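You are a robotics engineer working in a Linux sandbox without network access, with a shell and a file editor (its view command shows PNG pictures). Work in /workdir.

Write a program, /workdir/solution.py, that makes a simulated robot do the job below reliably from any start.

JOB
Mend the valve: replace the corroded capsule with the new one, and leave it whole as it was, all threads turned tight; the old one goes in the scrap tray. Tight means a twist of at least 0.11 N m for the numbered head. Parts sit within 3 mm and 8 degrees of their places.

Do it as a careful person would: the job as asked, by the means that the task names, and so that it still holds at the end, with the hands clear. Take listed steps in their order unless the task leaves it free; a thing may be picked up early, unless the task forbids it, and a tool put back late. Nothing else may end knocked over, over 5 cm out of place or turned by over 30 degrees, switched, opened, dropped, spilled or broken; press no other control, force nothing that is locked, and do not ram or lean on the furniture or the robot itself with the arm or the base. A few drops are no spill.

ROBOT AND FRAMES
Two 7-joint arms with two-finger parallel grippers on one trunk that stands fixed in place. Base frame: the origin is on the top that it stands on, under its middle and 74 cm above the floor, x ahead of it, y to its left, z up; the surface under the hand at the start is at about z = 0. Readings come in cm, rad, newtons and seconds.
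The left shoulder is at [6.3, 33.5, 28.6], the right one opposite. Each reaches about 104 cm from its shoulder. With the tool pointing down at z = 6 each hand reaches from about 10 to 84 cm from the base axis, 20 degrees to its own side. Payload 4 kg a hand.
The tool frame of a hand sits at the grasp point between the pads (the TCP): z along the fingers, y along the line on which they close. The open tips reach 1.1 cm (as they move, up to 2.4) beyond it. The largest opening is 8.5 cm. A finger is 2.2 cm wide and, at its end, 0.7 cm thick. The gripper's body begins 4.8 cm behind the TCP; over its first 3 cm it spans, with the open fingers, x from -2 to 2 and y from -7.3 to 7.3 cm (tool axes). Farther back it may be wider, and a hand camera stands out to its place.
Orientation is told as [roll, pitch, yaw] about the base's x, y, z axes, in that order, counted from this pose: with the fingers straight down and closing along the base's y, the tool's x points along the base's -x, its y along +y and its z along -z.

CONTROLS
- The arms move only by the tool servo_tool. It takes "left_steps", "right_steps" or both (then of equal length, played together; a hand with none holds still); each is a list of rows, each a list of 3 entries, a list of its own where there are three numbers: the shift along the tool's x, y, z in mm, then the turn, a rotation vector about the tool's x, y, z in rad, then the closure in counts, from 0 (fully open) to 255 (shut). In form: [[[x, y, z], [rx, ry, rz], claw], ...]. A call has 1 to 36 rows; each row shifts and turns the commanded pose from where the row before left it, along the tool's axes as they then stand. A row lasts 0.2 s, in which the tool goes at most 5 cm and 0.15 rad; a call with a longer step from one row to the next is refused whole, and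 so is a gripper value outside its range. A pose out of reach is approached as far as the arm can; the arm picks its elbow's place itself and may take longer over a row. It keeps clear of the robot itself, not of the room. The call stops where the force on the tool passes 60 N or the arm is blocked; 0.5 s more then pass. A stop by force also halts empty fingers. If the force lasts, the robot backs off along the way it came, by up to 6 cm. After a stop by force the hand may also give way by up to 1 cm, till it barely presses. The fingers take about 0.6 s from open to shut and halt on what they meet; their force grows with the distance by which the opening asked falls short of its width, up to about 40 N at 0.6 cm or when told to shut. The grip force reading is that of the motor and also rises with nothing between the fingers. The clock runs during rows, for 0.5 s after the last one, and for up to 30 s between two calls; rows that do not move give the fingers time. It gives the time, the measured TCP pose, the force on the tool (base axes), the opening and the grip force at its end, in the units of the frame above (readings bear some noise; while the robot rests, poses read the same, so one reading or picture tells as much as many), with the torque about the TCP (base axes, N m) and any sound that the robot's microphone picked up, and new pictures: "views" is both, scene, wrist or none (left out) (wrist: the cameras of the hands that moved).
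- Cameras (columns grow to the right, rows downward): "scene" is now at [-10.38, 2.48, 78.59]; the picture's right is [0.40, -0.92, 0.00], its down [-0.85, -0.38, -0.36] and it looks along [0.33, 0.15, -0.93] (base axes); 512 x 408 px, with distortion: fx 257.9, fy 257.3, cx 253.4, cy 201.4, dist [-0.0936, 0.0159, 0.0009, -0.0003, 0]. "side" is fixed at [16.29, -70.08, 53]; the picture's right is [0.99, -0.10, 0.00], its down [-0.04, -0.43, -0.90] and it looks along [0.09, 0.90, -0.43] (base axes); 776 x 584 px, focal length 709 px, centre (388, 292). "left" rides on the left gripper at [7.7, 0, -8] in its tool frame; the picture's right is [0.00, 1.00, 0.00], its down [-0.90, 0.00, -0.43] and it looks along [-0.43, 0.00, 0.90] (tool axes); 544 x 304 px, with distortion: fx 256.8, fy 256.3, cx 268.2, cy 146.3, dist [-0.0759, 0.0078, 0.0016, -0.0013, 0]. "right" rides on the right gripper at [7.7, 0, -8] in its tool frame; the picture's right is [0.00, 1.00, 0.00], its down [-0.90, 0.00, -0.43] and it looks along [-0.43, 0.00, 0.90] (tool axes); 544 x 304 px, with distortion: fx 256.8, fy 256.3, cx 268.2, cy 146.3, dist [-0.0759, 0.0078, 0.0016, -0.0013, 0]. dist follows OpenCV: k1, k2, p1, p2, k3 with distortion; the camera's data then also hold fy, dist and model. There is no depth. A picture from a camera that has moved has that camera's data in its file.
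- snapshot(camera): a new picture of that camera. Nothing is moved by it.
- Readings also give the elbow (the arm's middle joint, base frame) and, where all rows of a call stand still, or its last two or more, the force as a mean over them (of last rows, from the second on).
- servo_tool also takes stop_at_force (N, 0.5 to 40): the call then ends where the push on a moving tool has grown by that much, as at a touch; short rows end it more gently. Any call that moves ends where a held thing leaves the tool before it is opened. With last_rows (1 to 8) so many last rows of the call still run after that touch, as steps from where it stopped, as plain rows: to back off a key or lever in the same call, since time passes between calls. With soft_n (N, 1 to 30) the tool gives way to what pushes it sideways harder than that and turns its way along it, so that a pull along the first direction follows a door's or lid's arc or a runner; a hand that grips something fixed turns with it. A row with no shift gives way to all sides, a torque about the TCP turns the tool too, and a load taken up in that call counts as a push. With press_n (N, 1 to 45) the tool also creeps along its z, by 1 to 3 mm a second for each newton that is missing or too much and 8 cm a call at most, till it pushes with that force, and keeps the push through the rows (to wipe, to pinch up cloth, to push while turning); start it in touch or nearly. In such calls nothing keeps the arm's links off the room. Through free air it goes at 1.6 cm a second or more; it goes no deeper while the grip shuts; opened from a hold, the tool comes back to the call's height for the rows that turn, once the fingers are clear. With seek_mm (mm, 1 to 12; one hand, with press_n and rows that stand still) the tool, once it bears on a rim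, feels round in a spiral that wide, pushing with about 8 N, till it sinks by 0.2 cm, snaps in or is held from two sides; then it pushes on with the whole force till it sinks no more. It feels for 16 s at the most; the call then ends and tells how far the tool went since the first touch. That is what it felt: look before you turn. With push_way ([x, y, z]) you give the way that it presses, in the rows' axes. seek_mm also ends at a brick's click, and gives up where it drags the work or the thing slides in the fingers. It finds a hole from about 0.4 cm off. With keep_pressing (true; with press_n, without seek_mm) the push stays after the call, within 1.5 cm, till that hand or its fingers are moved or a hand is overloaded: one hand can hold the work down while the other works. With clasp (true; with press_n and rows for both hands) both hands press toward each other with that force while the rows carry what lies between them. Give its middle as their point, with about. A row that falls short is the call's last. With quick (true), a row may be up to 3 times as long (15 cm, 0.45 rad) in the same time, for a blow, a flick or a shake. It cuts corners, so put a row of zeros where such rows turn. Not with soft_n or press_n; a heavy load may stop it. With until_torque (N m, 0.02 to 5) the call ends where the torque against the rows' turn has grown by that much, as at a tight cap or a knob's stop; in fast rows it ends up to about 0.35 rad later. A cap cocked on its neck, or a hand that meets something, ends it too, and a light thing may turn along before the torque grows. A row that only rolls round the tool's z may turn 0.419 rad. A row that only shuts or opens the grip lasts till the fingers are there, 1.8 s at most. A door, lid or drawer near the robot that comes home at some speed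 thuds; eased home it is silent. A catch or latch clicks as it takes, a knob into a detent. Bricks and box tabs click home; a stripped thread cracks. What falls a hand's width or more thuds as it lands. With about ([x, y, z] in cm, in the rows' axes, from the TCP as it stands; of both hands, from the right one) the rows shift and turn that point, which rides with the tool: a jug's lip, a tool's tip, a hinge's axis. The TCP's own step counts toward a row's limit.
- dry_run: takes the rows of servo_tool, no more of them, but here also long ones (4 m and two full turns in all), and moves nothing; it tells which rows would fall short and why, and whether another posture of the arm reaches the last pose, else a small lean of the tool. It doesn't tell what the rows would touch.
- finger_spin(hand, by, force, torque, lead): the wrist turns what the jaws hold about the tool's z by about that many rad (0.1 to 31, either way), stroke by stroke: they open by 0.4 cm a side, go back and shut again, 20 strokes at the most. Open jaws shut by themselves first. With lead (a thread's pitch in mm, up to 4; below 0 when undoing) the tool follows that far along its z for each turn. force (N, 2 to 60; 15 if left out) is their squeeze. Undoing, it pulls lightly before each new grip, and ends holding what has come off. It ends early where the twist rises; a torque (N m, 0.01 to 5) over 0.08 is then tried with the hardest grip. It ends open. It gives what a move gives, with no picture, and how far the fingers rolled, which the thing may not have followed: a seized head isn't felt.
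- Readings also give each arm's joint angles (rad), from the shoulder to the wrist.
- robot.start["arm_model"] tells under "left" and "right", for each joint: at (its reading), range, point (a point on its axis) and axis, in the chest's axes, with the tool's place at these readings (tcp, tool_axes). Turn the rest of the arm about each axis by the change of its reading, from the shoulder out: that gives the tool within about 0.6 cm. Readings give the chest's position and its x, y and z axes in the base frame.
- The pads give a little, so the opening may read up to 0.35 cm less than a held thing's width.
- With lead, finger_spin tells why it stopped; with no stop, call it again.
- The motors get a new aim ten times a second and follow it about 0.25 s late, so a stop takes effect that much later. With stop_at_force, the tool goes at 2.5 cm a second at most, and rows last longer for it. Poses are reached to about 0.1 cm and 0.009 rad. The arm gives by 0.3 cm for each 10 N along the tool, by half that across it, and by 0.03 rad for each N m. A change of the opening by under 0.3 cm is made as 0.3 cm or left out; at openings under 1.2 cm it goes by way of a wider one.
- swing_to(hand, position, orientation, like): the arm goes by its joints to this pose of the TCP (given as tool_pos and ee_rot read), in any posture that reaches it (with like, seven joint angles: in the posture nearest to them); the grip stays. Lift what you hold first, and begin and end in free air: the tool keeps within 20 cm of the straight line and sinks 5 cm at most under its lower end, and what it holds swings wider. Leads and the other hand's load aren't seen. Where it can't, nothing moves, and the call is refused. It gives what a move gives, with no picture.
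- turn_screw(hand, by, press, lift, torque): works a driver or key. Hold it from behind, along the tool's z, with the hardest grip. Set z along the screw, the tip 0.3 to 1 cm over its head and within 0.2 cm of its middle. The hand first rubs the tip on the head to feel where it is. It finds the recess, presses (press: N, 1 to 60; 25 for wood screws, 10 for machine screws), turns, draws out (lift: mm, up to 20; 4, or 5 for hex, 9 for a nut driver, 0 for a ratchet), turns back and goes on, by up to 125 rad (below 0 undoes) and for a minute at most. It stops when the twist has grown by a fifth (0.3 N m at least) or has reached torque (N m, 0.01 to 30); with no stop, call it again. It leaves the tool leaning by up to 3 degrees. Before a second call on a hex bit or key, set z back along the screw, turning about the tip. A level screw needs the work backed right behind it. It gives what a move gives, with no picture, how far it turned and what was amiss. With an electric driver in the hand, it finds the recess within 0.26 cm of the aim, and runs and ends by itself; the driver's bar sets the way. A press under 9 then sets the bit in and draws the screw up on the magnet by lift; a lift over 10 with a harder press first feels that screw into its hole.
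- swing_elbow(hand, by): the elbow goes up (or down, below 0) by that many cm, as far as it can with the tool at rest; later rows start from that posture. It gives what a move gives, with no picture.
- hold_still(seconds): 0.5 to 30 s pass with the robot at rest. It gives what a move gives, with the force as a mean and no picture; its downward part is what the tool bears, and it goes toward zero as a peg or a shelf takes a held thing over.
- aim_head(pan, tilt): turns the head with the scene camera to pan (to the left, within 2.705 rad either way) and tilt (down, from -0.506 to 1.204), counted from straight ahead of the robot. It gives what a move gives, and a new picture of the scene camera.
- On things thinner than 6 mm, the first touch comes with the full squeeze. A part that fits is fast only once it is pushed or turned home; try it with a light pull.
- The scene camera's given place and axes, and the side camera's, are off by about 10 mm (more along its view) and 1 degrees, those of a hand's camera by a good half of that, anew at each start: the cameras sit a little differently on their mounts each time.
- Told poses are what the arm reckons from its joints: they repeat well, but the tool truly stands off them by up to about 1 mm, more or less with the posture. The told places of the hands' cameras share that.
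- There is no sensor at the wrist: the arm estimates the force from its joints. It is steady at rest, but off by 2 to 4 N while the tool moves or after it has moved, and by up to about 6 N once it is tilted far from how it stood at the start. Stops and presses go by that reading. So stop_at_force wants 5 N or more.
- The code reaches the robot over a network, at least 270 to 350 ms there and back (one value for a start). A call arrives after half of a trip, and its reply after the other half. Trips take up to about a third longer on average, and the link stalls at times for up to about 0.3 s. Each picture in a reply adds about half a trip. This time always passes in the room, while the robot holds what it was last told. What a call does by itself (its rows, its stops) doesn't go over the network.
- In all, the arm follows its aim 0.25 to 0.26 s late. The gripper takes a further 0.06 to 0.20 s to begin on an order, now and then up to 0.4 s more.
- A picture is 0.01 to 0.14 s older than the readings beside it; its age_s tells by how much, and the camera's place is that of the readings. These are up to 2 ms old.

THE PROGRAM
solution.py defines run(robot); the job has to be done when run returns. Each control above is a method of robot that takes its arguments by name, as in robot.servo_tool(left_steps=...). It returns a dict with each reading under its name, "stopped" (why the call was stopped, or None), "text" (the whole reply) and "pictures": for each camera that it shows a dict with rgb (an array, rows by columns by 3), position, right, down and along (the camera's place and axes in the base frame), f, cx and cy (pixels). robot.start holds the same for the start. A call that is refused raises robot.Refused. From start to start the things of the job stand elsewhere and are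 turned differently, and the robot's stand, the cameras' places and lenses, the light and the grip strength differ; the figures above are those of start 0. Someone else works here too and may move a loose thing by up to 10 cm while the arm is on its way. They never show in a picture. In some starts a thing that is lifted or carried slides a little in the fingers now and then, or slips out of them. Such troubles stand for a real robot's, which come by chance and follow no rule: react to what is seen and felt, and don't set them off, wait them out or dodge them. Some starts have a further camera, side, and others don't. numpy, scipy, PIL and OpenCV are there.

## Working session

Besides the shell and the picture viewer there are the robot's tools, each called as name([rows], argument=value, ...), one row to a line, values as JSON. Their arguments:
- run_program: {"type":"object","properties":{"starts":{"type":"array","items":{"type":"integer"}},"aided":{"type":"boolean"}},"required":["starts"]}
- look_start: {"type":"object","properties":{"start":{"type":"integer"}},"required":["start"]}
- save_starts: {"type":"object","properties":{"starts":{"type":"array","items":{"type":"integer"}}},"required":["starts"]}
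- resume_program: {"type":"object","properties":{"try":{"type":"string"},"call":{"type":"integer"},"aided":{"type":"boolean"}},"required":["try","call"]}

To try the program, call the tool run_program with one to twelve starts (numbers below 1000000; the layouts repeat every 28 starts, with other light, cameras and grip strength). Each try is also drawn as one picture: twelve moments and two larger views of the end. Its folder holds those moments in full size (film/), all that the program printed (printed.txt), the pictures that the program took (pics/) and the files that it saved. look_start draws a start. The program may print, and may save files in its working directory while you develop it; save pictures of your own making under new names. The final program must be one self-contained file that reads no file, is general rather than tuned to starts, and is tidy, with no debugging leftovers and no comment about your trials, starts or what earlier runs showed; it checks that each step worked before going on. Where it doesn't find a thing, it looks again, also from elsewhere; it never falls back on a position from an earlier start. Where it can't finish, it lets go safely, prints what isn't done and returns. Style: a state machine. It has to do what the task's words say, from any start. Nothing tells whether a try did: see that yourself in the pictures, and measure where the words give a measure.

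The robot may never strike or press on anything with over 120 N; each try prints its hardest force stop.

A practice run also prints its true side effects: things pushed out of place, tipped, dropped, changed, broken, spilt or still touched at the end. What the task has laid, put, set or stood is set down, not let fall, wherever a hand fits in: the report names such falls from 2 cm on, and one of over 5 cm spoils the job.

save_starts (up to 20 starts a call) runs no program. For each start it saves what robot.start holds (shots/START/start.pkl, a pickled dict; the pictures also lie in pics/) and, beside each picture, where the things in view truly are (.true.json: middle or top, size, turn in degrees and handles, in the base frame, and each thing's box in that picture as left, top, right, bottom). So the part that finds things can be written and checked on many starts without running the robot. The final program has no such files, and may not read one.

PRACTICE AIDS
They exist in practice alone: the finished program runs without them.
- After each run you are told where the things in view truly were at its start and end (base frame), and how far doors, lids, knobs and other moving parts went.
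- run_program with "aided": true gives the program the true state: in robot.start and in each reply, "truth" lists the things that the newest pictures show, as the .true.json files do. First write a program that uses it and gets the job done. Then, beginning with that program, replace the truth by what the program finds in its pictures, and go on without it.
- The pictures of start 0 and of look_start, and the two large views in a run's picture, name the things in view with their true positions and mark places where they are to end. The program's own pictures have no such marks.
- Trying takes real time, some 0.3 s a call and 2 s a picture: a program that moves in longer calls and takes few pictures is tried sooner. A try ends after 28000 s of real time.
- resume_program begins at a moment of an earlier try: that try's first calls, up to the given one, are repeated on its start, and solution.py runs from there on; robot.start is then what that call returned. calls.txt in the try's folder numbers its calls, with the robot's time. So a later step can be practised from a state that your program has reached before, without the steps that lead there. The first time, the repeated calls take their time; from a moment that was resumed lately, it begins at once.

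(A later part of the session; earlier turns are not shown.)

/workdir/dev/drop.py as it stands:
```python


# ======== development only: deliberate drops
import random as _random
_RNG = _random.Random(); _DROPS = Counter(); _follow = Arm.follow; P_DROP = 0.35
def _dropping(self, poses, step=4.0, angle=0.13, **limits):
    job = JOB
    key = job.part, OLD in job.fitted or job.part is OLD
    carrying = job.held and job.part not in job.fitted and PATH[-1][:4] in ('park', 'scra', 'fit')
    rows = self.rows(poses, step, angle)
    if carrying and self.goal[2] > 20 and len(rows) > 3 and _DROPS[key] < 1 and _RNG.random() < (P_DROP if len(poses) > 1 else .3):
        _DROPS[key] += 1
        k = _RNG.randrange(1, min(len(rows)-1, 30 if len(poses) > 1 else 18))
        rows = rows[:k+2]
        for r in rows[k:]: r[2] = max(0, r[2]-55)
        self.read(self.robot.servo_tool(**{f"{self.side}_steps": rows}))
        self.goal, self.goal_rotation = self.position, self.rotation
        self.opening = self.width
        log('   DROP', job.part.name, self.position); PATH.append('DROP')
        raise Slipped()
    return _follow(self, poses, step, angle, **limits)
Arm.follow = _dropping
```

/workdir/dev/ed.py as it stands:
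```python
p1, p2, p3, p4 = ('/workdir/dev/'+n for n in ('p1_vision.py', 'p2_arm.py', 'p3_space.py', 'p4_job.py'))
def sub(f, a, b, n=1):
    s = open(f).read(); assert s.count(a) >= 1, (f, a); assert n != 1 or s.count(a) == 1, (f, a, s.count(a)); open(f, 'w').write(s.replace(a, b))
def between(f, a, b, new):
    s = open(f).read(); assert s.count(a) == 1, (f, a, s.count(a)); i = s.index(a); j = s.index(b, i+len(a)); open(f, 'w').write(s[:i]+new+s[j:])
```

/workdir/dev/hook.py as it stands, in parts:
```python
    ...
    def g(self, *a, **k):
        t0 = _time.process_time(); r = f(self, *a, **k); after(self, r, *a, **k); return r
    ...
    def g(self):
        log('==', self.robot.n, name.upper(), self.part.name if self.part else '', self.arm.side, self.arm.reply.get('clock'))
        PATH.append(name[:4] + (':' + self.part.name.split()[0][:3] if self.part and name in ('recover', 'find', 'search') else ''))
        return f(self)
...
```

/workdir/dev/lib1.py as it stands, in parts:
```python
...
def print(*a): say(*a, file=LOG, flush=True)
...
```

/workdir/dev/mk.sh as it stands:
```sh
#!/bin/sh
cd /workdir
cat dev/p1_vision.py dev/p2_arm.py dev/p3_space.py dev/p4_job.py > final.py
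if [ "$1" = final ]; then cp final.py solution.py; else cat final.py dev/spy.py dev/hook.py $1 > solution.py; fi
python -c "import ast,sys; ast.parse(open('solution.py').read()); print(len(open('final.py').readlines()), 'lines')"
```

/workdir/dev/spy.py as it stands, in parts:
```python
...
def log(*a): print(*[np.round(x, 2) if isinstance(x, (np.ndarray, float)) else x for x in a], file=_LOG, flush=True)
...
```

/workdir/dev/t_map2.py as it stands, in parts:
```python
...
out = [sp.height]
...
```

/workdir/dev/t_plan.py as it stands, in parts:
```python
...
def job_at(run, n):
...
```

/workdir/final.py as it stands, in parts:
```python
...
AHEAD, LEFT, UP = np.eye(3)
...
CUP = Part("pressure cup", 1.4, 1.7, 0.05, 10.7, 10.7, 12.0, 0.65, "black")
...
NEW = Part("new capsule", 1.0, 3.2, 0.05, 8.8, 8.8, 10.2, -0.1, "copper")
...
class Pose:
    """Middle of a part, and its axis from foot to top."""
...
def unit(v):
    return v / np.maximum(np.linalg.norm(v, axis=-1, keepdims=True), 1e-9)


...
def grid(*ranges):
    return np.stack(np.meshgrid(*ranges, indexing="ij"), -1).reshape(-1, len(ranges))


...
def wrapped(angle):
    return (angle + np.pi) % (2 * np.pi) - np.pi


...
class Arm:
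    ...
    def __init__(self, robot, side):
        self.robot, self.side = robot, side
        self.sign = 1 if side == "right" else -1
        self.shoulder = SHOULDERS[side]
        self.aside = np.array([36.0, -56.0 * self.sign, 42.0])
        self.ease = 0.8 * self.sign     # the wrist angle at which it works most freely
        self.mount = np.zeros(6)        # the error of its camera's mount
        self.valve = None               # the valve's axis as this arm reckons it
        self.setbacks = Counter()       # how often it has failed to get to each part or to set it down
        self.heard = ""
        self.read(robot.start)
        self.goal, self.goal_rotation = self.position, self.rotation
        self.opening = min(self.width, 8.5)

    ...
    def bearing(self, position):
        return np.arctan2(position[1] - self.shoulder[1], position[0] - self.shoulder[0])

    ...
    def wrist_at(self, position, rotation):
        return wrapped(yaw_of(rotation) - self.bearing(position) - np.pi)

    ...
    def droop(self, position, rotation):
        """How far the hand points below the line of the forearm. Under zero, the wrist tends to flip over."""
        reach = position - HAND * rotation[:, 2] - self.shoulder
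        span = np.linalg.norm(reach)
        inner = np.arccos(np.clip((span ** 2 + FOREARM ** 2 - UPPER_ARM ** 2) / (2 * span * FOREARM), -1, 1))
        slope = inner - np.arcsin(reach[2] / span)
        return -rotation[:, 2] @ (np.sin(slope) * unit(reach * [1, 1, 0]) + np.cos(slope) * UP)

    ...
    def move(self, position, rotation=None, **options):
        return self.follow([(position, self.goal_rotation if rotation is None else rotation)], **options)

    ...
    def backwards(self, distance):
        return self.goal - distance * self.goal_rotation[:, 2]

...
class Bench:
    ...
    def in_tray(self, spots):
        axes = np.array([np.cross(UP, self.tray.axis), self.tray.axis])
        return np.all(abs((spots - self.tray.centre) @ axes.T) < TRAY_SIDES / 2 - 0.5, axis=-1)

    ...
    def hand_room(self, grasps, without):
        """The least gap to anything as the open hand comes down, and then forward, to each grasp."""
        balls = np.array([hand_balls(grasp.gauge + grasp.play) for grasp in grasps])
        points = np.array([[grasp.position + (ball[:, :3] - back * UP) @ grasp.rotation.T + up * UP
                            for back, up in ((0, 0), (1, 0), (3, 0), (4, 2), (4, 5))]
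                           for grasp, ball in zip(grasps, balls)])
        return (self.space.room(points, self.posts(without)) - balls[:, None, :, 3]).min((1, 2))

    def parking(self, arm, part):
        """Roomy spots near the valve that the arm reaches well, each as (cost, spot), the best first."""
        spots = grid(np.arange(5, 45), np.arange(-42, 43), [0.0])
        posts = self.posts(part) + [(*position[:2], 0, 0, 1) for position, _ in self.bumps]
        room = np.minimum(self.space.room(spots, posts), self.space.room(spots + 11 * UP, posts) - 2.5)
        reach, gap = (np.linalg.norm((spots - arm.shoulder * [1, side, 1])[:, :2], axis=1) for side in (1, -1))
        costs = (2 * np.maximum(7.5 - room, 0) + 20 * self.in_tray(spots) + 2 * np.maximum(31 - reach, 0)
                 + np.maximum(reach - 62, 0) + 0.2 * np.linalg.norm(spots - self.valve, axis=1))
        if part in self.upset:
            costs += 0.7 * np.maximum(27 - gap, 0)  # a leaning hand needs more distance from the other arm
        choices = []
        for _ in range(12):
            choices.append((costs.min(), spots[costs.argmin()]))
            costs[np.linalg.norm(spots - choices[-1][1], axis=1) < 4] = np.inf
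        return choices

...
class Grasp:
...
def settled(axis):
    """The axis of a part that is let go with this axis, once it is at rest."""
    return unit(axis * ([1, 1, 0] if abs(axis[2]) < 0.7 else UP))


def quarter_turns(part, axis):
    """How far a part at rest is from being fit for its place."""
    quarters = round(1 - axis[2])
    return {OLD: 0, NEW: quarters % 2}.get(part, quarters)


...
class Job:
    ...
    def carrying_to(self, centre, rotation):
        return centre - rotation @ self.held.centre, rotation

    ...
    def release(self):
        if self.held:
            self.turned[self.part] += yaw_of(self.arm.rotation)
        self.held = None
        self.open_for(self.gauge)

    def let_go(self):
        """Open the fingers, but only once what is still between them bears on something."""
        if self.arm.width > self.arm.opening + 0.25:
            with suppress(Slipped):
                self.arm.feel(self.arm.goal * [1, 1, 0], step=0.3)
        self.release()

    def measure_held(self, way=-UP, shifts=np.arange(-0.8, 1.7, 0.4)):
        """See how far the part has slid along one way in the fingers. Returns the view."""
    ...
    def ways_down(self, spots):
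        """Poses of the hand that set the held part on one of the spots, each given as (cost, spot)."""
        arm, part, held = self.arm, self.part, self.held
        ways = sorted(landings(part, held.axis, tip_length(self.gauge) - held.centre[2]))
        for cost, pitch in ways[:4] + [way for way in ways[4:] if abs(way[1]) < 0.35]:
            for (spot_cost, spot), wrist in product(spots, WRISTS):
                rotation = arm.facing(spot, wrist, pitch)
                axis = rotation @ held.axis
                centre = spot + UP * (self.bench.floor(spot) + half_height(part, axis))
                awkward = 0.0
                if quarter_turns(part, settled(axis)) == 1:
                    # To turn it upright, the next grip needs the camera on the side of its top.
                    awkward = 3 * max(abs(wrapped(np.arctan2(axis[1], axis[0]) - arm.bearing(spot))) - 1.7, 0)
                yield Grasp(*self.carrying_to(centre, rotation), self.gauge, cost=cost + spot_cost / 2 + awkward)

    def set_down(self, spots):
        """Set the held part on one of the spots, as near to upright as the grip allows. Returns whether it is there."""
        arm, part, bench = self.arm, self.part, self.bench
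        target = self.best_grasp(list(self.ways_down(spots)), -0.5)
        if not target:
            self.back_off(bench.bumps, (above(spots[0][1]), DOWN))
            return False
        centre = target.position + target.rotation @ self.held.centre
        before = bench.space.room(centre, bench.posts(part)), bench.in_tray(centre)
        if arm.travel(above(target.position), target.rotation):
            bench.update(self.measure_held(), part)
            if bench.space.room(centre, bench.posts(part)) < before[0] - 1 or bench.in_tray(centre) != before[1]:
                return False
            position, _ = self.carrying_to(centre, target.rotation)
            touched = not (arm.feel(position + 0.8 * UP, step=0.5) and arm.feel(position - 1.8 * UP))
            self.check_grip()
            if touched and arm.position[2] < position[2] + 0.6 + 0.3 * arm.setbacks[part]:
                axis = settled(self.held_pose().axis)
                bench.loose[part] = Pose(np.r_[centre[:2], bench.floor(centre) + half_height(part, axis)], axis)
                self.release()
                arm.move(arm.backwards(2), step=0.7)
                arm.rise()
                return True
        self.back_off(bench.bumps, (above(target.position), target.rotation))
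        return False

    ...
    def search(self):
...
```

```bash
cd /workdir && cat > /tmp/t.py <<'E'
import re,glob
for d in sorted(glob.glob('/workdir/runs/03[1-5]_*')):
    n=0; out=[]
    for l in open(d+'/log.txt'):
        if l.startswith('=='): n=int(l.split()[1]); st=l.split()[2]
        if ' plan ' in l and st=='PARK':
            m=re.search(r'\[(.*?)\].*call (\d+)',l)
            if not m: out.append('None'); continue
            v=[float(x) for x in m.group(1).split()]
            if abs(v[4])>.3 or v[8]>10: out.append(f'p{v[4]}c{v[8]:.0f}r{v[9]:.1f}n{int(m.group(2))-n}')
    if out: print(d[14:], ' '.join(out[:12]))
E
python /tmp/t.py; cd dev; cat > t_plan2.py <<'E'
from t_plan import *
import types
def parking(self, arm, part, N):
    spots = grid(np.arange(5, 48), np.arange(-46, 47), [0.0])
    posts = self.posts(part)
    room = np.minimum(self.space.room(spots, posts), self.space.room(spots + 11 * UP, posts) - 2.5)
    reach, gap = (np.linalg.norm((spots - arm.shoulder * [1, side, 1])[:, :2], axis=1) for side in (1, -1))
    costs = (2 * np.maximum(7.5 - room, 0) + 20 * self.in_tray(spots) + 2 * np.maximum(31 - reach, 0)
             + np.maximum(reach - 62, 0) + 0.2 * np.linalg.norm(spots - self.valve, axis=1))
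    costs += 0.7 * np.maximum(27 - gap, 0)
    choices = []
    for _ in range(N):
        choices.append((costs.min(), spots[costs.argmin()]))
        costs[np.linalg.norm(spots - choices[-1][1], axis=1) < 4] = np.inf
    return choices
for run, n, part, held in (('035_start208', 290, CUP, Pose(np.array([0, 0, 1.5]), AHEAD)), ('035_start221', 270, NEW, Pose(np.array([0, 0, 1.85]), unit(np.array([.98, 0, -.2])))), ('034_start208', 280, NEW, Pose(np.array([0, 0, 1.85]), unit(np.array([.98, 0, -.2]))))):
    j = job_at(run, n); b = j.bench; j.part = part; b.upset.add(part); j.gauge = 2*part.radius; j.held = held
    for arm in (j.arm, j.spare):
        j.arm = arm; t0 = time.time()
        spots = parking(b, arm, part, 36); print(run, arm.side, [(int(c), *s[:2].astype(int).tolist()) for c, s in spots[12:]])
        o = list(j.ways_down(spots)); rooms = b.hand_room(o, part); wr = np.array([arm.wrist_at(g.position, g.rotation) for g in o])
        dr = np.array([arm.droop(g.position, g.rotation) for g in o]); c = np.array([g.cost for g in o]); p = np.array([np.arctan2(g.rotation[2, 0], -g.rotation[2, 2]) for g in o])
        t = c+3*np.maximum(1.2-rooms, 0)+.3*np.maximum(3-rooms, 0)+.25*abs(wr-arm.ease)+np.minimum(20*np.maximum(.1-dr, 0), 6); t[rooms < -.5] = np.inf
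        print('flat', t[abs(p) < .5].min(), len(o), time.time()-t0)
        for i in [i for i in np.argsort(t) if p[i] > .9][:6]: print(np.r_[t[i], c[i], o[i].position, wr[i], p[i], rooms[i], dr[i]])
E
python t_plan2.py
```

```text
031_start12 p0.0c11r3.4n1 p1.0c6r1.4n2 p-0.5c4r3.0n1 p1.2c6r3.9n1 p0.5c3r1.7n1 p0.0c10r3.7n1
031_start15 p1.0c5r1.4n1
031_start16 p0.0c10r4.6n1 p0.0c10r3.9n1 p0.0c10r3.5n25 p0.0c10r3.4n26
032_start198 p0.8c13r1.8n1 p1.0c6r1.0n4
035_start208 left [(9, 10, -12), (10, 29, 1), (10, 37, -12), (10, 22, -21), (11, 28, -26), (11, 29, -16), (11, 36, -1), (11, 20, 1), (11, 25, 1), (12, 30, 5), (12, 6, -12), (12, 37, -8), (12, 35, 19), (12, 11, -8), (12, 19, -6), (12, 24, -14), (12, 18, -12), (13, 13, -4), (13, 24, -26), (13, 30, 9), (13, 41, -17), (14, 29, 13), (14, 37, 3), (14, 32, -26)]
flat 12.400930433217175 5796 2.4929332733154297
[  9.53   8.94  11.32 -12.2    2.07  -1.83   1.1    1.89   0.74]
[ 10.4   10.15   7.3  -12.31   2.07  -1.83   1.1    3.63   0.75]
[ 10.5   10.15   7.34 -12.05   2.07  -1.63   1.1    2.51   0.65]
[ 11.36  10.82   7.36 -12.33   1.84  -1.83   1.2    2.04   0.72]
[ 11.67   9.61  11.38 -12.21   1.84  -1.83   1.2    0.82   0.72]
[11.86 10.22 12.16 -8.66  2.07 -2.23  1.1   0.97  0.85]
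035_start208 right [(11, 20, 1), (11, 25, 1), (12, 30, 5), (12, 37, -8), (12, 35, 19), (12, 29, 14), (12, 30, 22), (12, 16, 6), (12, 8, 9), (13, 22, 20), (13, 13, 12), (13, 30, 9), (13, 41, -17), (13, 18, 20), (13, 20, -5), (13, 13, -3), (14, 39, -24), (14, 15, 16), (14, 37, 3), (14, 31, -15), (14, 24, 16), (15, 32, -2), (15, 11, 4), (15, 20, 16)]
flat 12.440174726476949 5796 2.4384212493896484
[13.31  8.82 15.92  1.03  2.07  1.03  1.1   0.02  0.17]
[14.34 10.95 13.74 -4.12  2.07  0.83  1.1   0.92  0.  ]
[15.51  8.82 15.71  0.87  2.07  0.83  1.1   0.37 -0.07]
[15.61 10.95 14.11 -3.74  2.07  1.24  1.1  -0.01  0.41]
[15.76 10.95 14.24 -3.5   2.07  1.44  1.1  -0.04  0.56]
[15.92 10.95 13.94 -3.95  2.07  1.04  1.1  -0.12  0.22]
035_start221 left [(10, 34, 0), (10, 29, 10), (11, 22, -1), (11, 31, -8), (12, 14, 3), (12, 31, -12), (12, 19, -4), (12, 39, -7), (12, 21, 4), (12, 13, -11), (12, 47, 9), (13, 9, -8), (13, 27, -5), (14, 17, -8), (14, 27, -16), (14, 39, -11), (14, 17, 6), (14, 42, 0), (14, 14, -15), (15, 21, -21), (15, 47, 13), (15, 5, -8), (15, 23, -5), (15, 37, -21)]
flat 11.357983444509816 7452 2.9800820350646973
[10.76  8.61 27.85  8.82  2.65  1.65  1.1   0.9   0.69]
[11.88  8.15 38.34 -4.51  2.65  2.03  1.1   0.45  0.76]
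[11.96  8.25 27.8   8.77  2.42  1.65  1.2   0.42  0.71]
[12.19  8.88 38.23 -8.54  2.42  2.03  1.2   0.58  0.62]
[12.29  7.78 38.31 -4.58  2.42  2.03  1.2   0.21  0.7 ]
[12.46  9.25 38.26 -8.48  2.65  2.03  1.1   0.61  0.71]
035_start221 right [(9, 37, -36), (10, 39, -3), (10, 30, 4), (10, 34, 0), (10, 29, 10), (11, 22, -1), (11, 26, 13), (11, 31, -15), (11, 31, -8), (12, 7, 12), (12, 14, 3), (12, 19, -4), (12, 39, -7), (12, 21, 4), (12, 47, 9), (13, 27, -5), (13, 37, -32), (13, 14, 15), (13, 10, 8), (14, 15, 11), (14, 39, -11), (14, 18, 7), (14, 37, -28), (14, 42, 0)]
flat 11.602891342425112 7452 2.970529556274414
[  7.02   6.71  35.08 -46.72   2.42   2.05   1.2    3.07   0.86]
[  7.38   7.07  35.08 -46.65   2.65   2.05   1.1    3.12   0.86]
[  7.85   7.59  34.95 -42.72   2.42   1.86   1.2    3.57   0.81]
[  8.     7.07  35.02 -43.35   2.65  -1.25   1.1    1.63   0.42]
[ 8.01  5.93 28.51  0.71  2.65 -1.44  1.1   0.9   0.54]
[  8.13   7.59  36.91 -37.72   2.42   1.66   1.2    1.92   0.72]
034_start208 left [(11, 37, -12), (11, 14, -6), (11, 21, -21), (11, 18, -7), (11, 28, -16), (11, 20, 1), (11, 36, -1), (11, 35, 20), (11, 25, 1), (12, 30, 5), (12, 6, -12), (12, 41, -18), (12, 28, -26), (12, 37, -5), (12, 23, -14), (13, 19, -13), (13, 30, 9), (13, 10, -8), (13, 14, -1), (14, 29, 13), (14, 20, -3), (14, 28, -20), (14, 37, 3), (14, 31, 20)]
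flat 12.500337138735645 7452 2.9920904636383057
[  8.64   8.    11.63 -12.24   2.65  -1.83   1.1    1.71   0.75]
[  9.47   9.21   7.6  -12.39   2.65  -1.83   1.1    3.44   0.75]
[  9.48   8.84   7.68 -12.4    2.42  -1.84   1.2    1.74   0.72]
[  9.59   9.21   7.65 -12.06   2.65  -1.64   1.1    2.4    0.66]
[ 10.5    7.64  11.71 -12.25   2.42  -1.84   1.2    0.58   0.72]
[10.76  9.92 11.55 -8.55  2.65 -2.04  1.1   1.25  0.82]
034_start208 right [(11, 36, -1), (11, 29, 23), (11, 25, 1), (12, 30, 5), (12, 41, -18), (12, 28, 15), (12, 17, 21), (12, 37, -5), (13, 22, 20), (13, 16, 7), (13, 20, -4), (13, 8, 9), (13, 14, 12), (13, 13, -3), (13, 39, -24), (14, 15, 16), (14, 37, 3), (14, 29, 11), (15, 31, -15), (15, 32, -2), (15, 19, 17), (15, 23, 16), (15, 38, 21), (15, 11, 4)]
flat 12.855651466603994 7452 2.9312710762023926
[13.02 10.62 36.28 20.92  2.42 -1.02  1.2   0.78  0.1 ]
[13.56  8.12 15.88  1.61  2.65  0.83  1.1   0.72 -0.07]
[13.62 10.98 36.35 20.93  2.65 -1.02  1.1   0.7   0.14]
[13.88  8.12 16.14  1.81  2.65  1.04  1.1  -0.36  0.17]
[14.39  9.03 27.38 22.69  2.65 -1.02  1.1  -0.12  0.13]
[ 14.41   8.68  36.7  -10.38   2.65  -2.04   1.1   -0.16   0.84]Traceback (most recent call last):
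  File "/tmp/t.py", line 4, in <module>
    for l in open(d+'/log.txt'):
             ~~~~^^^^^^^^^^^^^^
FileNotFoundError: [Errno 2] No such file or directory: '/workdir/runs/033_start197/log.txt'
```

```bash
cd /workdir && cat > /tmp/e.py <<'E'
import sys; sys.path.insert(0,'/workdir/dev')
from ed import *
sub(p3, '''        for _ in range(12):
            choices''', '''        for _ in range(28):
            choices''')
sub(p2, "# how often it has failed to get to each part or to set it down", "# how often it has failed to get to each part, or to stand it on the top")
between(p4, '''                awkward = 0.0
''', '''    def set_down(''', '''                quarters = quarter_turns(part, settled(axis))
                more = spot_cost / 2 + quarters * (4 + 2 * arm.setbacks[part])
                if quarters == 1:
                    # To turn it upright, the next grip needs the camera on the side of its top.
                    more += 3 * max(abs(wrapped(np.arctan2(axis[1], axis[0]) - arm.bearing(spot))) - 1.7, 0)
                yield Grasp(*self.carrying_to(centre, rotation), self.gauge, cost=cost + more)

''')
sub(p4, '''                self.release()
                arm.move(arm.backwards(2), step=0.7)
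''', '''                arm.setbacks[part] += quarter_turns(part, axis)
                self.release()
                arm.move(arm.backwards(2), step=0.7)
''')
E
python /tmp/e.py; sh dev/mk.sh; tail -30 runs/035_start221/log.txt | cut -c1-200; grep -n "^==" runs/035_start221/log.txt | tail -22 | head -16
```

```text
1434 lines
   release [ 22.97 -10.96   9.24] twist 0.04 wrist -1.4
   release [ 22.96 -10.95   9.12] twist 0.02 wrist -1.4
   release [ 22.99 -10.94   9.01] twist 0.01 wrist -1.4
   release [ 22.99 -10.95   8.86] twist -0.11 wrist -1.4
   # 403 l 1044.2 [22.94, -10.9, 11.94] [0.0, 0.002, 2.19] F [-0.2, 3.4, -0.7] Mz -0.28 w 4.67 stopped in row 11 (left hand): the torque grew by the amount asked 
   release [ 22.99 -10.91   8.88] twist 0.22 wrist 0.06
   # 409 l 1054.6 [23.02, -10.9, 12.23] [0.001, -0.002, -2.953] F [-1.9, 1.2, 0.4] Mz -0.02 w 4.59 stopped in row 2 (left hand): the torque grew by the amount asked 
   release [ 22.99 -10.91   8.79] twist 0.6 wrist 1.2
   on_valve numbered head True
== 415 CHOOSE numbered head left 1065.8
== 415 FIND tamper guard left 1065.8
   sight tamper 1 13 1.19 [  6.74 -12.32   3.     0.     0.     1.  ] err [-0.26  0.88  0.  ] tilt 0
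== 417 SEARCH tamper guard left 1068.3
   sight tamper 3 15 1.74 [  7.04 -13.05   3.     0.     0.     1.  ] err [0.04 0.15 0.  ] tilt 0
== 423 PICK tamper guard left 1084.7
   plan -0.1 [  7.04 -13.05   4.61  -0.8    0.     0.61   5.6    1.5    0.14   2.93] call 424
   sight tamper 1 4 1.6 [  7.01 -13.07   3.     0.     0.     1.  ] err [0.01 0.13 0.  ] tilt 0
   held [-0.   -0.    1.54] [-0. -0. -1.] err [-0.14  0.13 -0.  ]
== 435 FIT tamper guard left 1120.1
   held [-0.01 -0.    1.5 ] [-0. -0. -1.] err [  0.22 -16.15 -15.21]
   # 439 l 1130.8 [22.98, -10.9, 12.46] [0.002, -0.002, 1.73] F [-2.5, 3.0, 0.4] Mz 0.02 w 5.51 stopped in row 25 (left hand): TOUCH 
   release [ 22.98 -10.89   7.96] twist 0.0 wrist -0.2
== 440 SNAP tamper guard left 1132.2
   # 443 l 1137.8 [22.98, -10.87, 16.26] [0.002, -0.002, 1.73] F [-0.8, 2.2, 0.1] Mz 0.08 w 0.0 stopped in row 9 (left hand): TOUCH 
   # 451 l 1147.5 [23.0, -10.88, 16.1] [-0.004, -0.002, 1.729] F [-2.5, 11.5, 28.4] Mz -0.04 w 0.0  ['heard: snap']
   on_valve tamper guard True
== 456 CHOOSE tamper guard left 1155.2
== 456 INSPECT  left 1155.2
   sight corroded 1 4 1.69 [ 29.78 -24.2    2.     0.     0.     1.  ] err [-0.02  0.2   0.  ] tilt 0
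END None 20.32
226:== 301 CHOOSE new capsule left 777.9
227:== 301 FIND new capsule left 777.9
228:== 301 SEARCH new capsule left 777.9
230:== 307 PICK new capsule left 793.2
236:== 319 FIT new capsule left 823.4
244:== 327 CHOOSE new capsule left 836.5
245:== 327 FIND pressure cup left 836.5
247:== 329 PICK pressure cup left 839.2
253:== 341 FIT pressure cup left 869.1
262:== 349 CHOOSE pressure cup left 881.3
263:== 349 FIND numbered head left 881.3
265:== 351 PICK numbered head left 883.9
269:== 363 FIT numbered head left 918.5
274:== 370 SCREW numbered head left 933.4
286:== 415 CHOOSE numbered head left 1065.8
287:== 415 FIND tamper guard left 1065.8
```

View /workdir/runs/035_start221/film.png

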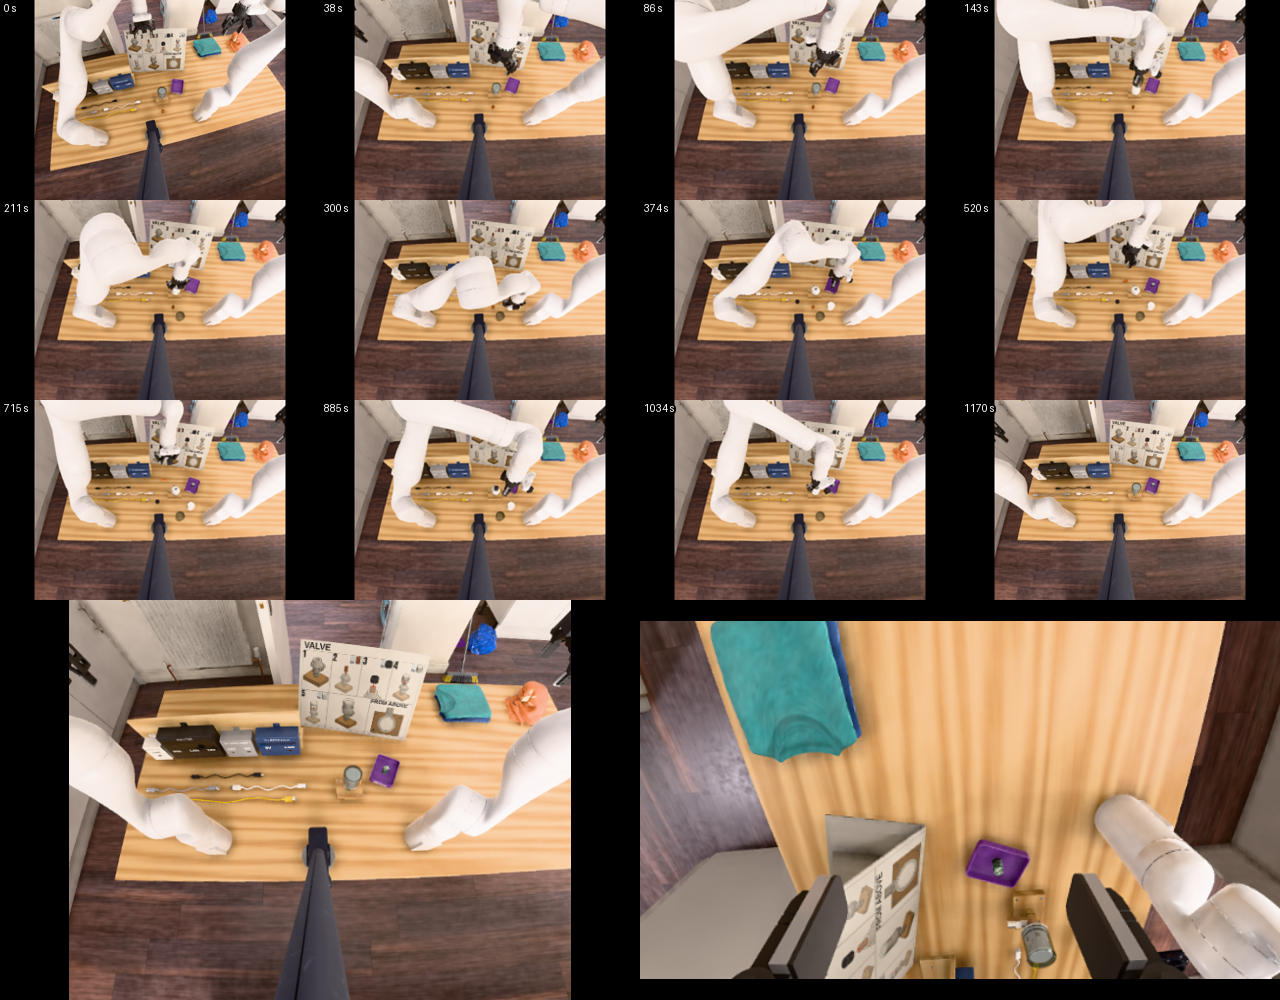

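```bash
cd /workdir && cat dev/mk.sh; sh dev/mk.sh dev/drop.py; tail -5 solution.py; grep " T " runs/035_start221/log.txt | tail -2
```

```text
#!/bin/sh
cd /workdir
cat dev/p1_vision.py dev/p2_arm.py dev/p3_space.py dev/p4_job.py > final.py
if [ "$1" = final ]; then cp final.py solution.py; else cat final.py dev/spy.py dev/hook.py $1 > solution.py; fi
python -c "import ast,sys; ast.parse(open('solution.py').read()); print(len(open('final.py').readlines()), 'lines')"
1434 lines
        self.opening = self.width
        log('   DROP', job.part.name, self.position); PATH.append('DROP')
        raise Slipped()
    return _follow(self, poses, step, angle, **limits)
Arm.follow = _dropping
      T 345 capsule [22.9, -11.0, 10.4] -54.0 180
      T 345 pressure cup [22.9, -11.0, 11.6] -90.0 0
```

run_program(starts=[236,249,251,240,224,226,233,242,245,229], aided=true)

```text
start 236: the program ran to its end; ended at 1433 s after 546 calls; force stops 0; side effects: none; picture: runs/036_start236/film.png
truly, at the start (base frame, cm): capsule middle [16.3, 17.4, 1.6], turned 17.0 degrees; numbered head middle [23.0, 9.0, 10.9], turned -90.0 degrees; tamper guard middle [23.0, 9.0, 10.8], turned -90.0 degrees; scrap top [27.3, -6.5, 0.4], turned -104.0 degrees; leaflet middle [56.5, 1.4, 13.3], turned -80.0 degrees; black lead plug middle [29.6, 41.4, 0.7], turned 180.0 degrees; white lead middle [24.6, 37.0, 0.3]; white lead plug middle [24.8, 48.5, 0.7], turned 0.0 degrees; white lead plug middle [24.8, 25.6, 0.7], turned -180.0 degrees; scrap tray middle [27.3, -6.5, 1.1], turned -104.0 degrees; yellow lead plug middle [20.0, 29.7, 0.7], turned 180.0 degrees
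truly, at the end (base frame, cm): capsule middle [23.0, 9.1, 10.4], turned -27.0 degrees; numbered head middle [23.0, 9.0, 10.9], turned 150.0 degrees; tamper guard middle [23.0, 9.0, 10.8], turned -90.0 degrees; corroded capsule middle [28.0, -6.6, 2.0], turned -119.0 degrees; scrap top [27.3, -6.5, 0.4], turned -104.0 degrees; grey lead plug middle [24.8, 57.3, 0.7], turned 180.0 degrees; white lead plug middle [24.8, 48.5, 0.7], turned 0.0 degrees; black lead plug middle [29.6, 41.4, 0.7], turned 180.0 degrees
The valve is mended, and the corroded capsule is in the scrap tray.
surv take park take unsc park DROP reco:num find:num sear:num sear:num take park DROP reco:pre find:pre sear:pre take scra find:new pick fit find:pre sear:pre pick fit DROP reco:pre find:pre sear:pre take reco:pre find:pre sear:pre sear:pre pick park find:pre sear:pre pick park find:pre sear:pre pick fit find:num sear:num pick park DROP reco:num find:num sear:num pick park find:num sear:num pick park find:num sear:num pick fit scre find:tam pick fit snap insp

start 249: the program ran to its end; ended at 1174 s after 467 calls; force stops 0; side effects: rv old was dropped, not set down; picture: runs/036_start249/film.png
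truly, at the start (base frame, cm): capsule middle [13.7, -9.4, 1.6], turned 103.0 degrees; numbered head middle [23.0, -11.0, 10.9], turned -90.0 degrees; tamper guard middle [23.0, -11.0, 10.8], turned -90.0 degrees; scrap top [29.8, -24.3, 0.4], turned -114.0 degrees; leaflet middle [56.7, -15.3, 13.3], turned -101.0 degrees; scrap tray middle [29.8, -24.3, 1.1], turned -114.0 degrees; white lead plug middle [24.8, 5.6, 0.7], turned -180.0 degrees
truly, at the end (base frame, cm): capsule middle [23.0, -11.1, 10.4], turned -176.0 degrees; numbered head middle [23.0, -11.0, 10.9], turned 106.0 degrees; tamper guard middle [23.0, -11.0, 10.8], turned -90.0 degrees; corroded capsule middle [29.9, -24.8, 1.4], turned 65.0 degrees; scrap top [29.9, -24.5, 0.4], turned -115.0 degrees
The valve is mended, and the corroded capsule is in the scrap tray.
surv take park take unsc park DROP reco:num find:num sear:num take park DROP reco:pre find:pre sear:pre take scra DROP reco:cor find:cor sear:cor pick scra find:new pick fit find:pre sear:pre pick fit find:num sear:num pick park DROP reco:num find:num sear:num sear:num pick park find:num sear:num pick park find:num sear:num pick fit scre find:tam pick fit snap insp

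start 251: the program ran to its end; ended at 1355 s after 512 calls; force stops 0; side effects: none; picture: runs/036_start251/film.png
truly, at the start (base frame, cm): capsule middle [8.4, -19.1, 1.6], turned -177.0 degrees; numbered head middle [23.0, -11.0, 10.9], turned -90.0 degrees; tamper guard middle [23.0, -11.0, 10.8], turned -90.0 degrees; scrap top [21.4, -24.8, 0.4], turned -59.0 degrees; leaflet middle [62.2, -16.9, 13.3], turned -89.0 degrees; white lead plug middle [24.8, 5.6, 0.7], turned -180.0 degrees
truly, at the end (base frame, cm): numbered head middle [23.0, -11.0, 10.9], turned -56.0 degrees; tamper guard middle [23.0, -11.0, 10.8], turned -77.0 degrees; corroded capsule middle [21.4, -24.9, 2.0], turned -50.0 degrees; scrap top [21.4, -24.9, 0.4], turned -59.0 degrees
The valve is mended, and the corroded capsule is in the scrap tray.
surv take park DROP reco:tam find:tam sear:tam sear:tam take unsc park DROP reco:num find:num sear:num sear:num take park take scra find:new pick fit find:pre pick fit DROP reco:pre find:pre sear:pre pick park find:pre sear:pre pick fit find:num sear:num pick park DROP reco:num find:num sear:num pick park find:num sear:num pick park find:num sear:num pick fit scre find:tam sear:tam pick fit snap insp

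start 240: the program ran to its end; ended at 969 s after 375 calls; force stops 0; side effects: none; picture: runs/036_start240/film.png
truly, at the start (base frame, cm): capsule middle [42.4, 6.3, 1.6], turned -12.0 degrees; numbered head middle [23.0, 9.0, 10.9], turned -90.0 degrees; tamper guard middle [23.0, 9.0, 10.8], turned -90.0 degrees; scrap top [22.7, -7.2, 0.4], turned -96.0 degrees; scrap tray middle [22.7, -7.2, 1.1], turned -96.0 degrees; white lead plug middle [24.8, 25.6, 0.7], turned -180.0 degrees; leaflet middle [61.2, 17.7, 13.3], turned -90.0 degrees; yellow lead plug middle [20.0, 29.7, 0.7], turned 180.0 degrees; white lead middle [24.6, 37.0, 0.3]; black lead plug middle [29.6, 41.4, 0.7], turned 180.0 degrees
truly, at the end (base frame, cm): capsule middle [23.0, 9.1, 10.4], turned 89.0 degrees; numbered head middle [23.0, 9.0, 10.9], turned -90.0 degrees; tamper guard middle [23.0, 9.0, 10.8], turned -89.0 degrees; corroded capsule middle [22.8, -7.2, 2.0], turned -112.0 degrees; scrap top [22.7, -7.2, 0.4], turned -96.0 degrees; white lead plug middle [24.8, 48.5, 0.7], turned 0.0 degrees; black lead plug middle [29.6, 41.4, 0.7], turned 180.0 degrees
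The valve is mended, and the corroded capsule is in the scrap tray.
surv take park take unsc park take park DROP reco:pre find:pre sear:pre take scra find:new pick sear:new pick fit DROP reco:new find:new sear:new pick park find:new sear:new pick fit find:pre sear:pre pick fit find:num pick fit scre find:tam pick fit snap insp

start 224: the program ran to its end; ended at 610 s after 225 calls; force stops 0; side effects: none; picture: runs/036_start224/film.png
truly, at the start (base frame, cm): capsule middle [31.3, 9.0, 1.6], turned -56.0 degrees; numbered head middle [23.0, 9.0, 10.9], turned -90.0 degrees; tamper guard middle [23.0, 9.0, 10.8], turned -90.0 degrees; scrap top [18.2, -3.4, 0.4], turned -100.0 degrees; leaflet middle [56.0, -2.5, 13.3], turned -77.0 degrees; white lead plug middle [24.8, 25.6, 0.7], turned -180.0 degrees; black lead plug middle [29.6, 41.4, 0.7], turned 180.0 degrees; scrap tray middle [18.2, -3.4, 1.1], turned -100.0 degrees; white lead middle [24.6, 37.0, 0.3]; yellow lead plug middle [20.0, 29.7, 0.7], turned 180.0 degrees; white lead plug middle [24.8, 48.5, 0.7], turned 0.0 degrees
truly, at the end (base frame, cm): capsule middle [3.7, -67.9, 1.0], turned 61.0 degrees; pressure cup middle [16.1, 21.1, 0.9], turned -136.0 degrees; numbered head middle [9.1, 14.1, 2.1], turned -5.0 degrees; tamper guard middle [31.1, -4.9, 3.0], turned -109.0 degrees; corroded capsule middle [18.4, -3.4, 2.0], turned -102.0 degrees; scrap top [18.2, -3.4, 0.4], turned -100.0 degrees; grey lead plug middle [24.8, 57.3, 0.7], turned 180.0 degrees; white lead plug middle [24.8, 48.5, 0.7], turned 0.0 degrees; black lead plug middle [29.6, 41.4, 0.7], turned 180.0 degrees
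Stopped: the new capsule is not to be seen. Not done: fit the new capsule; fit the pressure cup; fit the numbered head; fit the tamper guard.
surv take park take unsc park take park take scra find:new pick fit DROP reco:new find:new sear:new take reco:new find:new sear:new

start 226: the program ran to its end; ended at 2555 s after 1525 calls; force stops 0; side effects: none; picture: runs/036_start226/film.png
truly, at the start (base frame, cm): capsule middle [32.1, -21.7, 1.6], turned -125.0 degrees; numbered head middle [23.0, -11.0, 10.9], turned -90.0 degrees; tamper guard middle [23.0, -11.0, 10.8], turned -90.0 degrees; scrap top [11.1, -13.3, 0.4], turned 45.0 degrees; leaflet middle [61.4, -5.7, 13.3], turned -90.0 degrees; white lead plug middle [24.8, 5.6, 0.7], turned -180.0 degrees
truly, at the end (base frame, cm): capsule middle [23.0, -11.0, 10.4], turned -177.0 degrees; numbered head middle [23.0, -11.0, 10.9], turned -19.0 degrees; tamper guard middle [23.0, -11.0, 10.8], turned -27.0 degrees; corroded capsule middle [11.1, -13.2, 1.4], turned -34.0 degrees; scrap top [11.0, -13.1, 0.4], turned 46.0 degrees
The valve is mended, and the corroded capsule is in the scrap tray.
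surv take park take unsc park DROP reco:num find:num sear:num sear:num take park DROP reco:pre find:pre sear:pre sear:pre take scra DROP reco:cor find:cor sear:cor sear:cor pick scra find:new pick fit DROP reco:new find:new sear:new sear:new pick sear:new pick sear:new pick sear:new pick sear:new pick park find:new sear:new pick fit find:pre sear:pre pick park DROP reco:pre find:pre sear:pre pick park park find:pre sear:pre pick sear:pre pick sear:pre pick park find:pre sear:pre pick park find:pre sear:pre pick fit find:num sear:num pick park DROP reco:num find:num sear:num sear:num pick park park find:num sear:num pick fit scre find:tam pick park DROP reco:tam find:tam sear:tam sear:tam pick park find:tam sear:tam pick find:tam sear:tam pick fit snap insp

start 233: the program ran to its end; ended at 2405 s after 967 calls; force stops 0; side effects: rv guard on the floor; rv old was dropped, not set down; picture: runs/036_start233/film.png
truly, at the start (base frame, cm): capsule middle [32.9, 18.0, 1.6], turned -135.0 degrees; numbered head middle [18.4, 5.7, 10.9], turned 135.0 degrees; tamper guard middle [18.4, 5.7, 10.8], turned 135.0 degrees; scrap top [14.2, -5.5, 0.4], turned 73.0 degrees; yellow lead plug middle [35.2, -6.9, 0.7], turned 45.0 degrees; white lead plug middle [28.8, -7.3, 0.7], turned 45.0 degrees; white lead middle [37.0, -15.3, 0.3]; black lead plug middle [36.6, -21.9, 0.7], turned 45.0 degrees; white lead plug middle [45.1, -23.6, 0.7], turned -135.0 degrees; scrap tray middle [14.2, -5.5, 1.1], turned 73.0 degrees
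truly, at the end (base frame, cm): capsule middle [18.4, 5.7, 10.4], turned -125.0 degrees; numbered head middle [18.4, 5.7, 10.9], turned 101.0 degrees; tamper guard middle [57.2, 33.8, -71.0], turned 148.0 degrees; corroded capsule middle [14.2, -5.2, 2.0], turned 103.0 degrees; scrap top [14.2, -5.5, 0.4], turned 73.0 degrees
Stopped: the tamper guard is not to be seen. Not done: fit the tamper guard.
surv take park DROP reco:tam find:tam sear:tam sear:tam take unsc park DROP reco:num find:num sear:num sear:num take park DROP reco:pre find:pre sear:pre sear:pre take scra DROP reco:cor find:cor sear:cor pick scra find:new pick fit find:pre sear:pre pick park find:pre sear:pre pick park DROP reco:pre find:pre sear:pre sear:pre pick park find:pre sear:pre pick park find:pre sear:pre pick park find:pre sear:pre pick fit find:num sear:num pick sear:num pick sear:num pick sear:num pick sear:num pick park DROP reco:num find:num sear:num sear:num pick park find:num sear:num pick park find:num sear:num pick fit scre find:tam sear:tam pick park DROP reco:tam find:tam sear:tam take reco:tam find:tam sear:tam pick reco:tam find:tam sear:tam pick sear:tam

start 242: the program ran to its end; ended at 1282 s after 482 calls; force stops 0; side effects: none; picture: runs/036_start242/film.png
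truly, at the start (base frame, cm): capsule middle [8.2, 9.6, 1.6], turned -132.0 degrees; numbered head middle [23.0, 9.0, 10.9], turned -90.0 degrees; tamper guard middle [23.0, 9.0, 10.8], turned -90.0 degrees; scrap top [29.1, -3.5, 0.4], turned -105.0 degrees; scrap tray middle [29.1, -3.5, 1.1], turned -105.0 degrees; leaflet middle [62.5, 3.9, 13.3], turned -90.0 degrees; white lead plug middle [24.8, 25.6, 0.7], turned -180.0 degrees; black lead plug middle [29.6, 41.4, 0.7], turned 180.0 degrees; white lead middle [24.6, 37.0, 0.3]; yellow lead plug middle [20.0, 29.7, 0.7], turned 180.0 degrees; white lead plug middle [24.8, 48.5, 0.7], turned 0.0 degrees
truly, at the end (base frame, cm): capsule middle [23.1, 9.0, 10.4], turned -105.0 degrees; numbered head middle [23.0, 9.0, 10.9], turned -22.0 degrees; tamper guard middle [23.0, 9.0, 10.8], turned -171.0 degrees; corroded capsule middle [29.1, -3.2, 2.0], turned -116.0 degrees; scrap top [29.0, -3.1, 0.4], turned -103.0 degrees; grey lead plug middle [24.8, 57.3, 0.7], turned 180.0 degrees; white lead plug middle [24.8, 48.5, 0.7], turned 0.0 degrees; black lead plug middle [29.6, 41.4, 0.7], turned 180.0 degrees
The valve is mended, and the corroded capsule is in the scrap tray.
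surv take park take unsc park DROP reco:num find:num sear:num sear:num take park DROP reco:pre find:pre sear:pre sear:pre take scra find:new pick fit find:pre sear:pre pick fit find:num sear:num pick park DROP reco:num find:num sear:num pick park find:num sear:num pick park find:num sear:num pick fit scre find:tam pick fit DROP reco:tam find:tam sear:tam sear:tam pick park find:tam sear:tam pick fit snap insp

start 245: the program ran to its end; ended at 2521 s after 946 calls; force stops 0; side effects: none; picture: runs/036_start245/film.png
truly, at the start (base frame, cm): capsule middle [31.9, 5.4, 1.6], turned -48.0 degrees; numbered head middle [23.0, -11.0, 10.9], turned -90.0 degrees; tamper guard middle [23.0, -11.0, 10.8], turned -90.0 degrees; scrap top [37.9, -14.6, 0.4], turned 148.0 degrees; leaflet middle [59.1, -9.8, 13.3], turned -99.0 degrees; scrap tray middle [37.9, -14.6, 1.1], turned 148.0 degrees; white lead plug middle [24.8, 5.6, 0.7], turned -180.0 degrees
truly, at the end (base frame, cm): capsule middle [23.0, -10.9, 10.4], turned 68.0 degrees; numbered head middle [23.0, -11.0, 10.9], turned -119.0 degrees; tamper guard middle [51.4, 12.8, 3.2], turned 4.0 degrees; corroded capsule middle [37.9, -15.1, 1.4], turned 87.0 degrees; scrap top [37.3, -18.0, 0.4], turned 87.0 degrees
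Stopped: the tamper guard is out of reach. Not done: fit the tamper guard.
surv take park DROP reco:tam find:tam sear:tam sear:tam take unsc park take park reco:pre find:pre sear:pre sear:pre take scra DROP reco:cor find:cor sear:cor sear:cor pick scra find:new pick park find:new pick fit DROP reco:new find:new sear:new sear:new pick park find:new sear:new pick park find:new sear:new pick park find:new sear:new pick park find:new sear:new pick fit find:pre sear:pre pick park DROP reco:pre find:pre sear:pre sear:pre pick park find:pre sear:pre pick park find:pre sear:pre pick fit find:num pick fit scre find:tam sear:tam pick park find:tam sear:tam pick park DROP reco:tam find:tam sear:tam take reco:tam find:tam sear:tam pick reco:tam find:tam sear:tam pick reco:tam find:tam sear:tam pick

start 229: the program ran to its end; ended at 2058 s after 791 calls; force stops 0; side effects: none; picture: runs/036_start229/film.png
truly, at the start (base frame, cm): capsule middle [8.3, 12.2, 1.6], turned 175.0 degrees; numbered head middle [23.0, 4.0, 10.9], turned -90.0 degrees; tamper guard middle [23.0, 4.0, 10.8], turned -90.0 degrees; scrap top [21.0, -6.9, 0.4], turned 99.0 degrees; leaflet middle [58.2, -1.4, 13.3], turned -83.0 degrees; scrap tray middle [21.0, -6.9, 1.1], turned 99.0 degrees; white lead plug middle [24.8, 20.6, 0.7], turned -180.0 degrees; yellow lead plug middle [20.0, 24.7, 0.7], turned 180.0 degrees; white lead middle [24.6, 32.0, 0.3]; black lead plug middle [29.6, 36.4, 0.7], turned 180.0 degrees
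truly, at the end (base frame, cm): capsule middle [23.0, 4.0, 10.4], turned 83.0 degrees; pressure cup middle [23.1, 4.0, 11.6], turned -112.0 degrees; numbered head middle [23.0, 4.0, 10.9], turned 97.0 degrees; tamper guard middle [23.0, 4.0, 10.8], turned 146.0 degrees; corroded capsule middle [20.7, -7.2, 2.0], turned -84.0 degrees; scrap top [20.8, -7.0, 0.4], turned 99.0 degrees; grey lead plug middle [24.8, 52.3, 0.7], turned 180.0 degrees; white lead plug middle [24.8, 43.5, 0.7], turned 0.0 degrees
The valve is mended, and the corroded capsule is in the scrap tray.
surv take park DROP reco:tam find:tam sear:tam sear:tam take unsc park DROP reco:num find:num sear:num sear:num take park take scra find:new pick reco:new find:new sear:new sear:new pick park DROP reco:new find:new sear:new pick reco:new find:new sear:new pick sear:new sear:new pick park find:new sear:new pick reco:new find:new sear:new pick park find:new sear:new pick fit find:pre pick fit find:num sear:num pick park DROP reco:num find:num sear:num sear:num pick park find:num sear:num pick park find:num sear:num pick fit scre find:tam sear:tam pick reco:tam find:tam sear:tam pick park find:tam sear:tam pick park DROP reco:tam find:tam sear:tam sear:tam pick park find:tam sear:tam pick fit snap insp
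```

```bash
cd /workdir && for r in 249 233; do awk '/^== .* TAKE corroded/,/^== .* FIND new/' runs/036_start$r/log.txt | sed 's/  */ /g' | grep "corroded\|DROP\|release\|#\|plan" | grep -v "sight\|CHOOSE" | cut -c1-150; echo; done; cat runs/036_start249/printed.txt | head -5; ls runs/036_start249
```

```text
== 137 TAKE corroded capsule left 375.7
== 144 SCRAP corroded capsule left 392.8
 plan -0.5 [ 29.77 -24.3 4.43 -0.8 0. 0.86 2. 1.5 0. 2.27] call 145
 # 148 l 398.8 [29.77, -24.3, 19.57] [0.0, 0.005, 1.157] F [0.7, 1.7, 0.4] Mz 0.09 w 3.1 ['heard: thud']
 DROP corroded capsule [ 29.77 -24.3 19.57]
== 148 RECOVER corroded capsule left 398.8
 release [ 29.77 -24.29 15.59] twist 0.0 wrist -0.8
 on_valve corroded capsule False
 on_valve corroded capsule False
== 156 FIND corroded capsule left 412.4
== 156 SEARCH corroded capsule left 412.4
== 162 PICK corroded capsule left 429.0
 plan -0.1 [ 31.02 -26.21 3.18 -1.13 0. 0.88 3.2 1.5 2.1 0.05] call 163
 # 170 l 448.7 [31.07, -26.19, 3.66] [-0.007, 0.003, 0.829] F [-0.4, 2.0, -0.5] Mz 0.02 w 4.68 stopped in row 13 (left hand): TOUCH 
== 175 SCRAP corroded capsule left 462.4
 plan -0.5 [ 30.11 -24.27 3.81 -0.8 0. 0.86 3.2 1.5 0. 1.52] call 176
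 # 180 l 475.5 [30.15, -24.38, 3.79] [-0.004, 0.002, 1.159] F [0.8, 1.9, 0.7] Mz 0.02 w 3.2 stopped in row 6 (left hand): TOUCH 
 release [ 30.15 -24.39 -0.25] twist -0.03 wrist -0.8

== 180 TAKE corroded capsule right 487.5
 T 187 corroded capsule [18.4, 5.7, 19.6] 135.0 0
== 187 SCRAP corroded capsule right 505.8
 plan -0.5 [14.12 -5.49 4.49 -0.8 0. 0.29 2. 1.5 0. 1.27] call 188
 T 189 corroded capsule [14.2, -5.5, 19.5] 45.0 0
 T 191 corroded capsule [14.1, -5.5, 2.0] 25.0 0
 # 191 r 515.2 [14.21, -5.51, 16.18] [0.002, -0.005, -2.646] F [-1.8, 1.6, 0.0] Mz -0.2 w 3.04 ['heard: thud']
 DROP corroded capsule [14.21 -5.51 16.18]
== 191 RECOVER corroded capsule right 515.2
 release [14.24 -5.49 12.15] twist 0.0 wrist -0.8
 on_valve corroded capsule False
 on_valve corroded capsule False
== 199 FIND corroded capsule right 531.0
== 199 SEARCH corroded capsule right 531.0
== 205 PICK corroded capsule right 547.8
 plan -0.1 [14.11 -5.39 4.56 -0.8 0. 0.29 2. 1.5 0.16 1.23] call 206
 T 216 corroded capsule [14.1, -5.5, 5.0] 25.0 0
 T 217 corroded capsule [14.1, -5.5, 19.4] 24.0 0
== 217 SCRAP corroded capsule right 582.3
 plan -0.5 [14.38 -5.64 4.66 0.6 0.1 0.15 2. 1.5 0.32 1.27] call 218
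 T 219 corroded capsule [14.3, -5.3, 19.4] 104.0 6
 T 221 corroded capsule [14.3, -5.4, 3.1] 104.0 6
 T 222 corroded capsule [14.3, -5.4, 2.1] 103.0 5
 # 222 r 597.0 [14.41, -5.71, 4.76] [-0.003, 0.097, -1.25] F [0.0, 1.4, 2.4] Mz -0.03 w 2.0 stopped in row 6 (right hand): TOUCH 
 T 223 corroded capsule [14.2, -5.2, 2.0] 103.0 0
 release [14.33 -5.49 0.38] twist 0.0 wrist 0.6

The valve is mended, and the corroded capsule is in the scrap tray.
surv take park take unsc park DROP reco:num find:num sear:num take park DROP reco:pre find:pre sear:pre take scra DROP reco:cor find:cor sear:cor pick scra find:new pick fit find:pre sear:pre pick fit find:num sear:num pick park DROP reco:num find:num sear:num sear:num pick park find:num sear:num pick park find:num sear:num pick fit scre find:tam pick fit snap insp
calls.txt
film
film.png
log.txt
pics
printed.txt
rec.jsonl
solution.py
```

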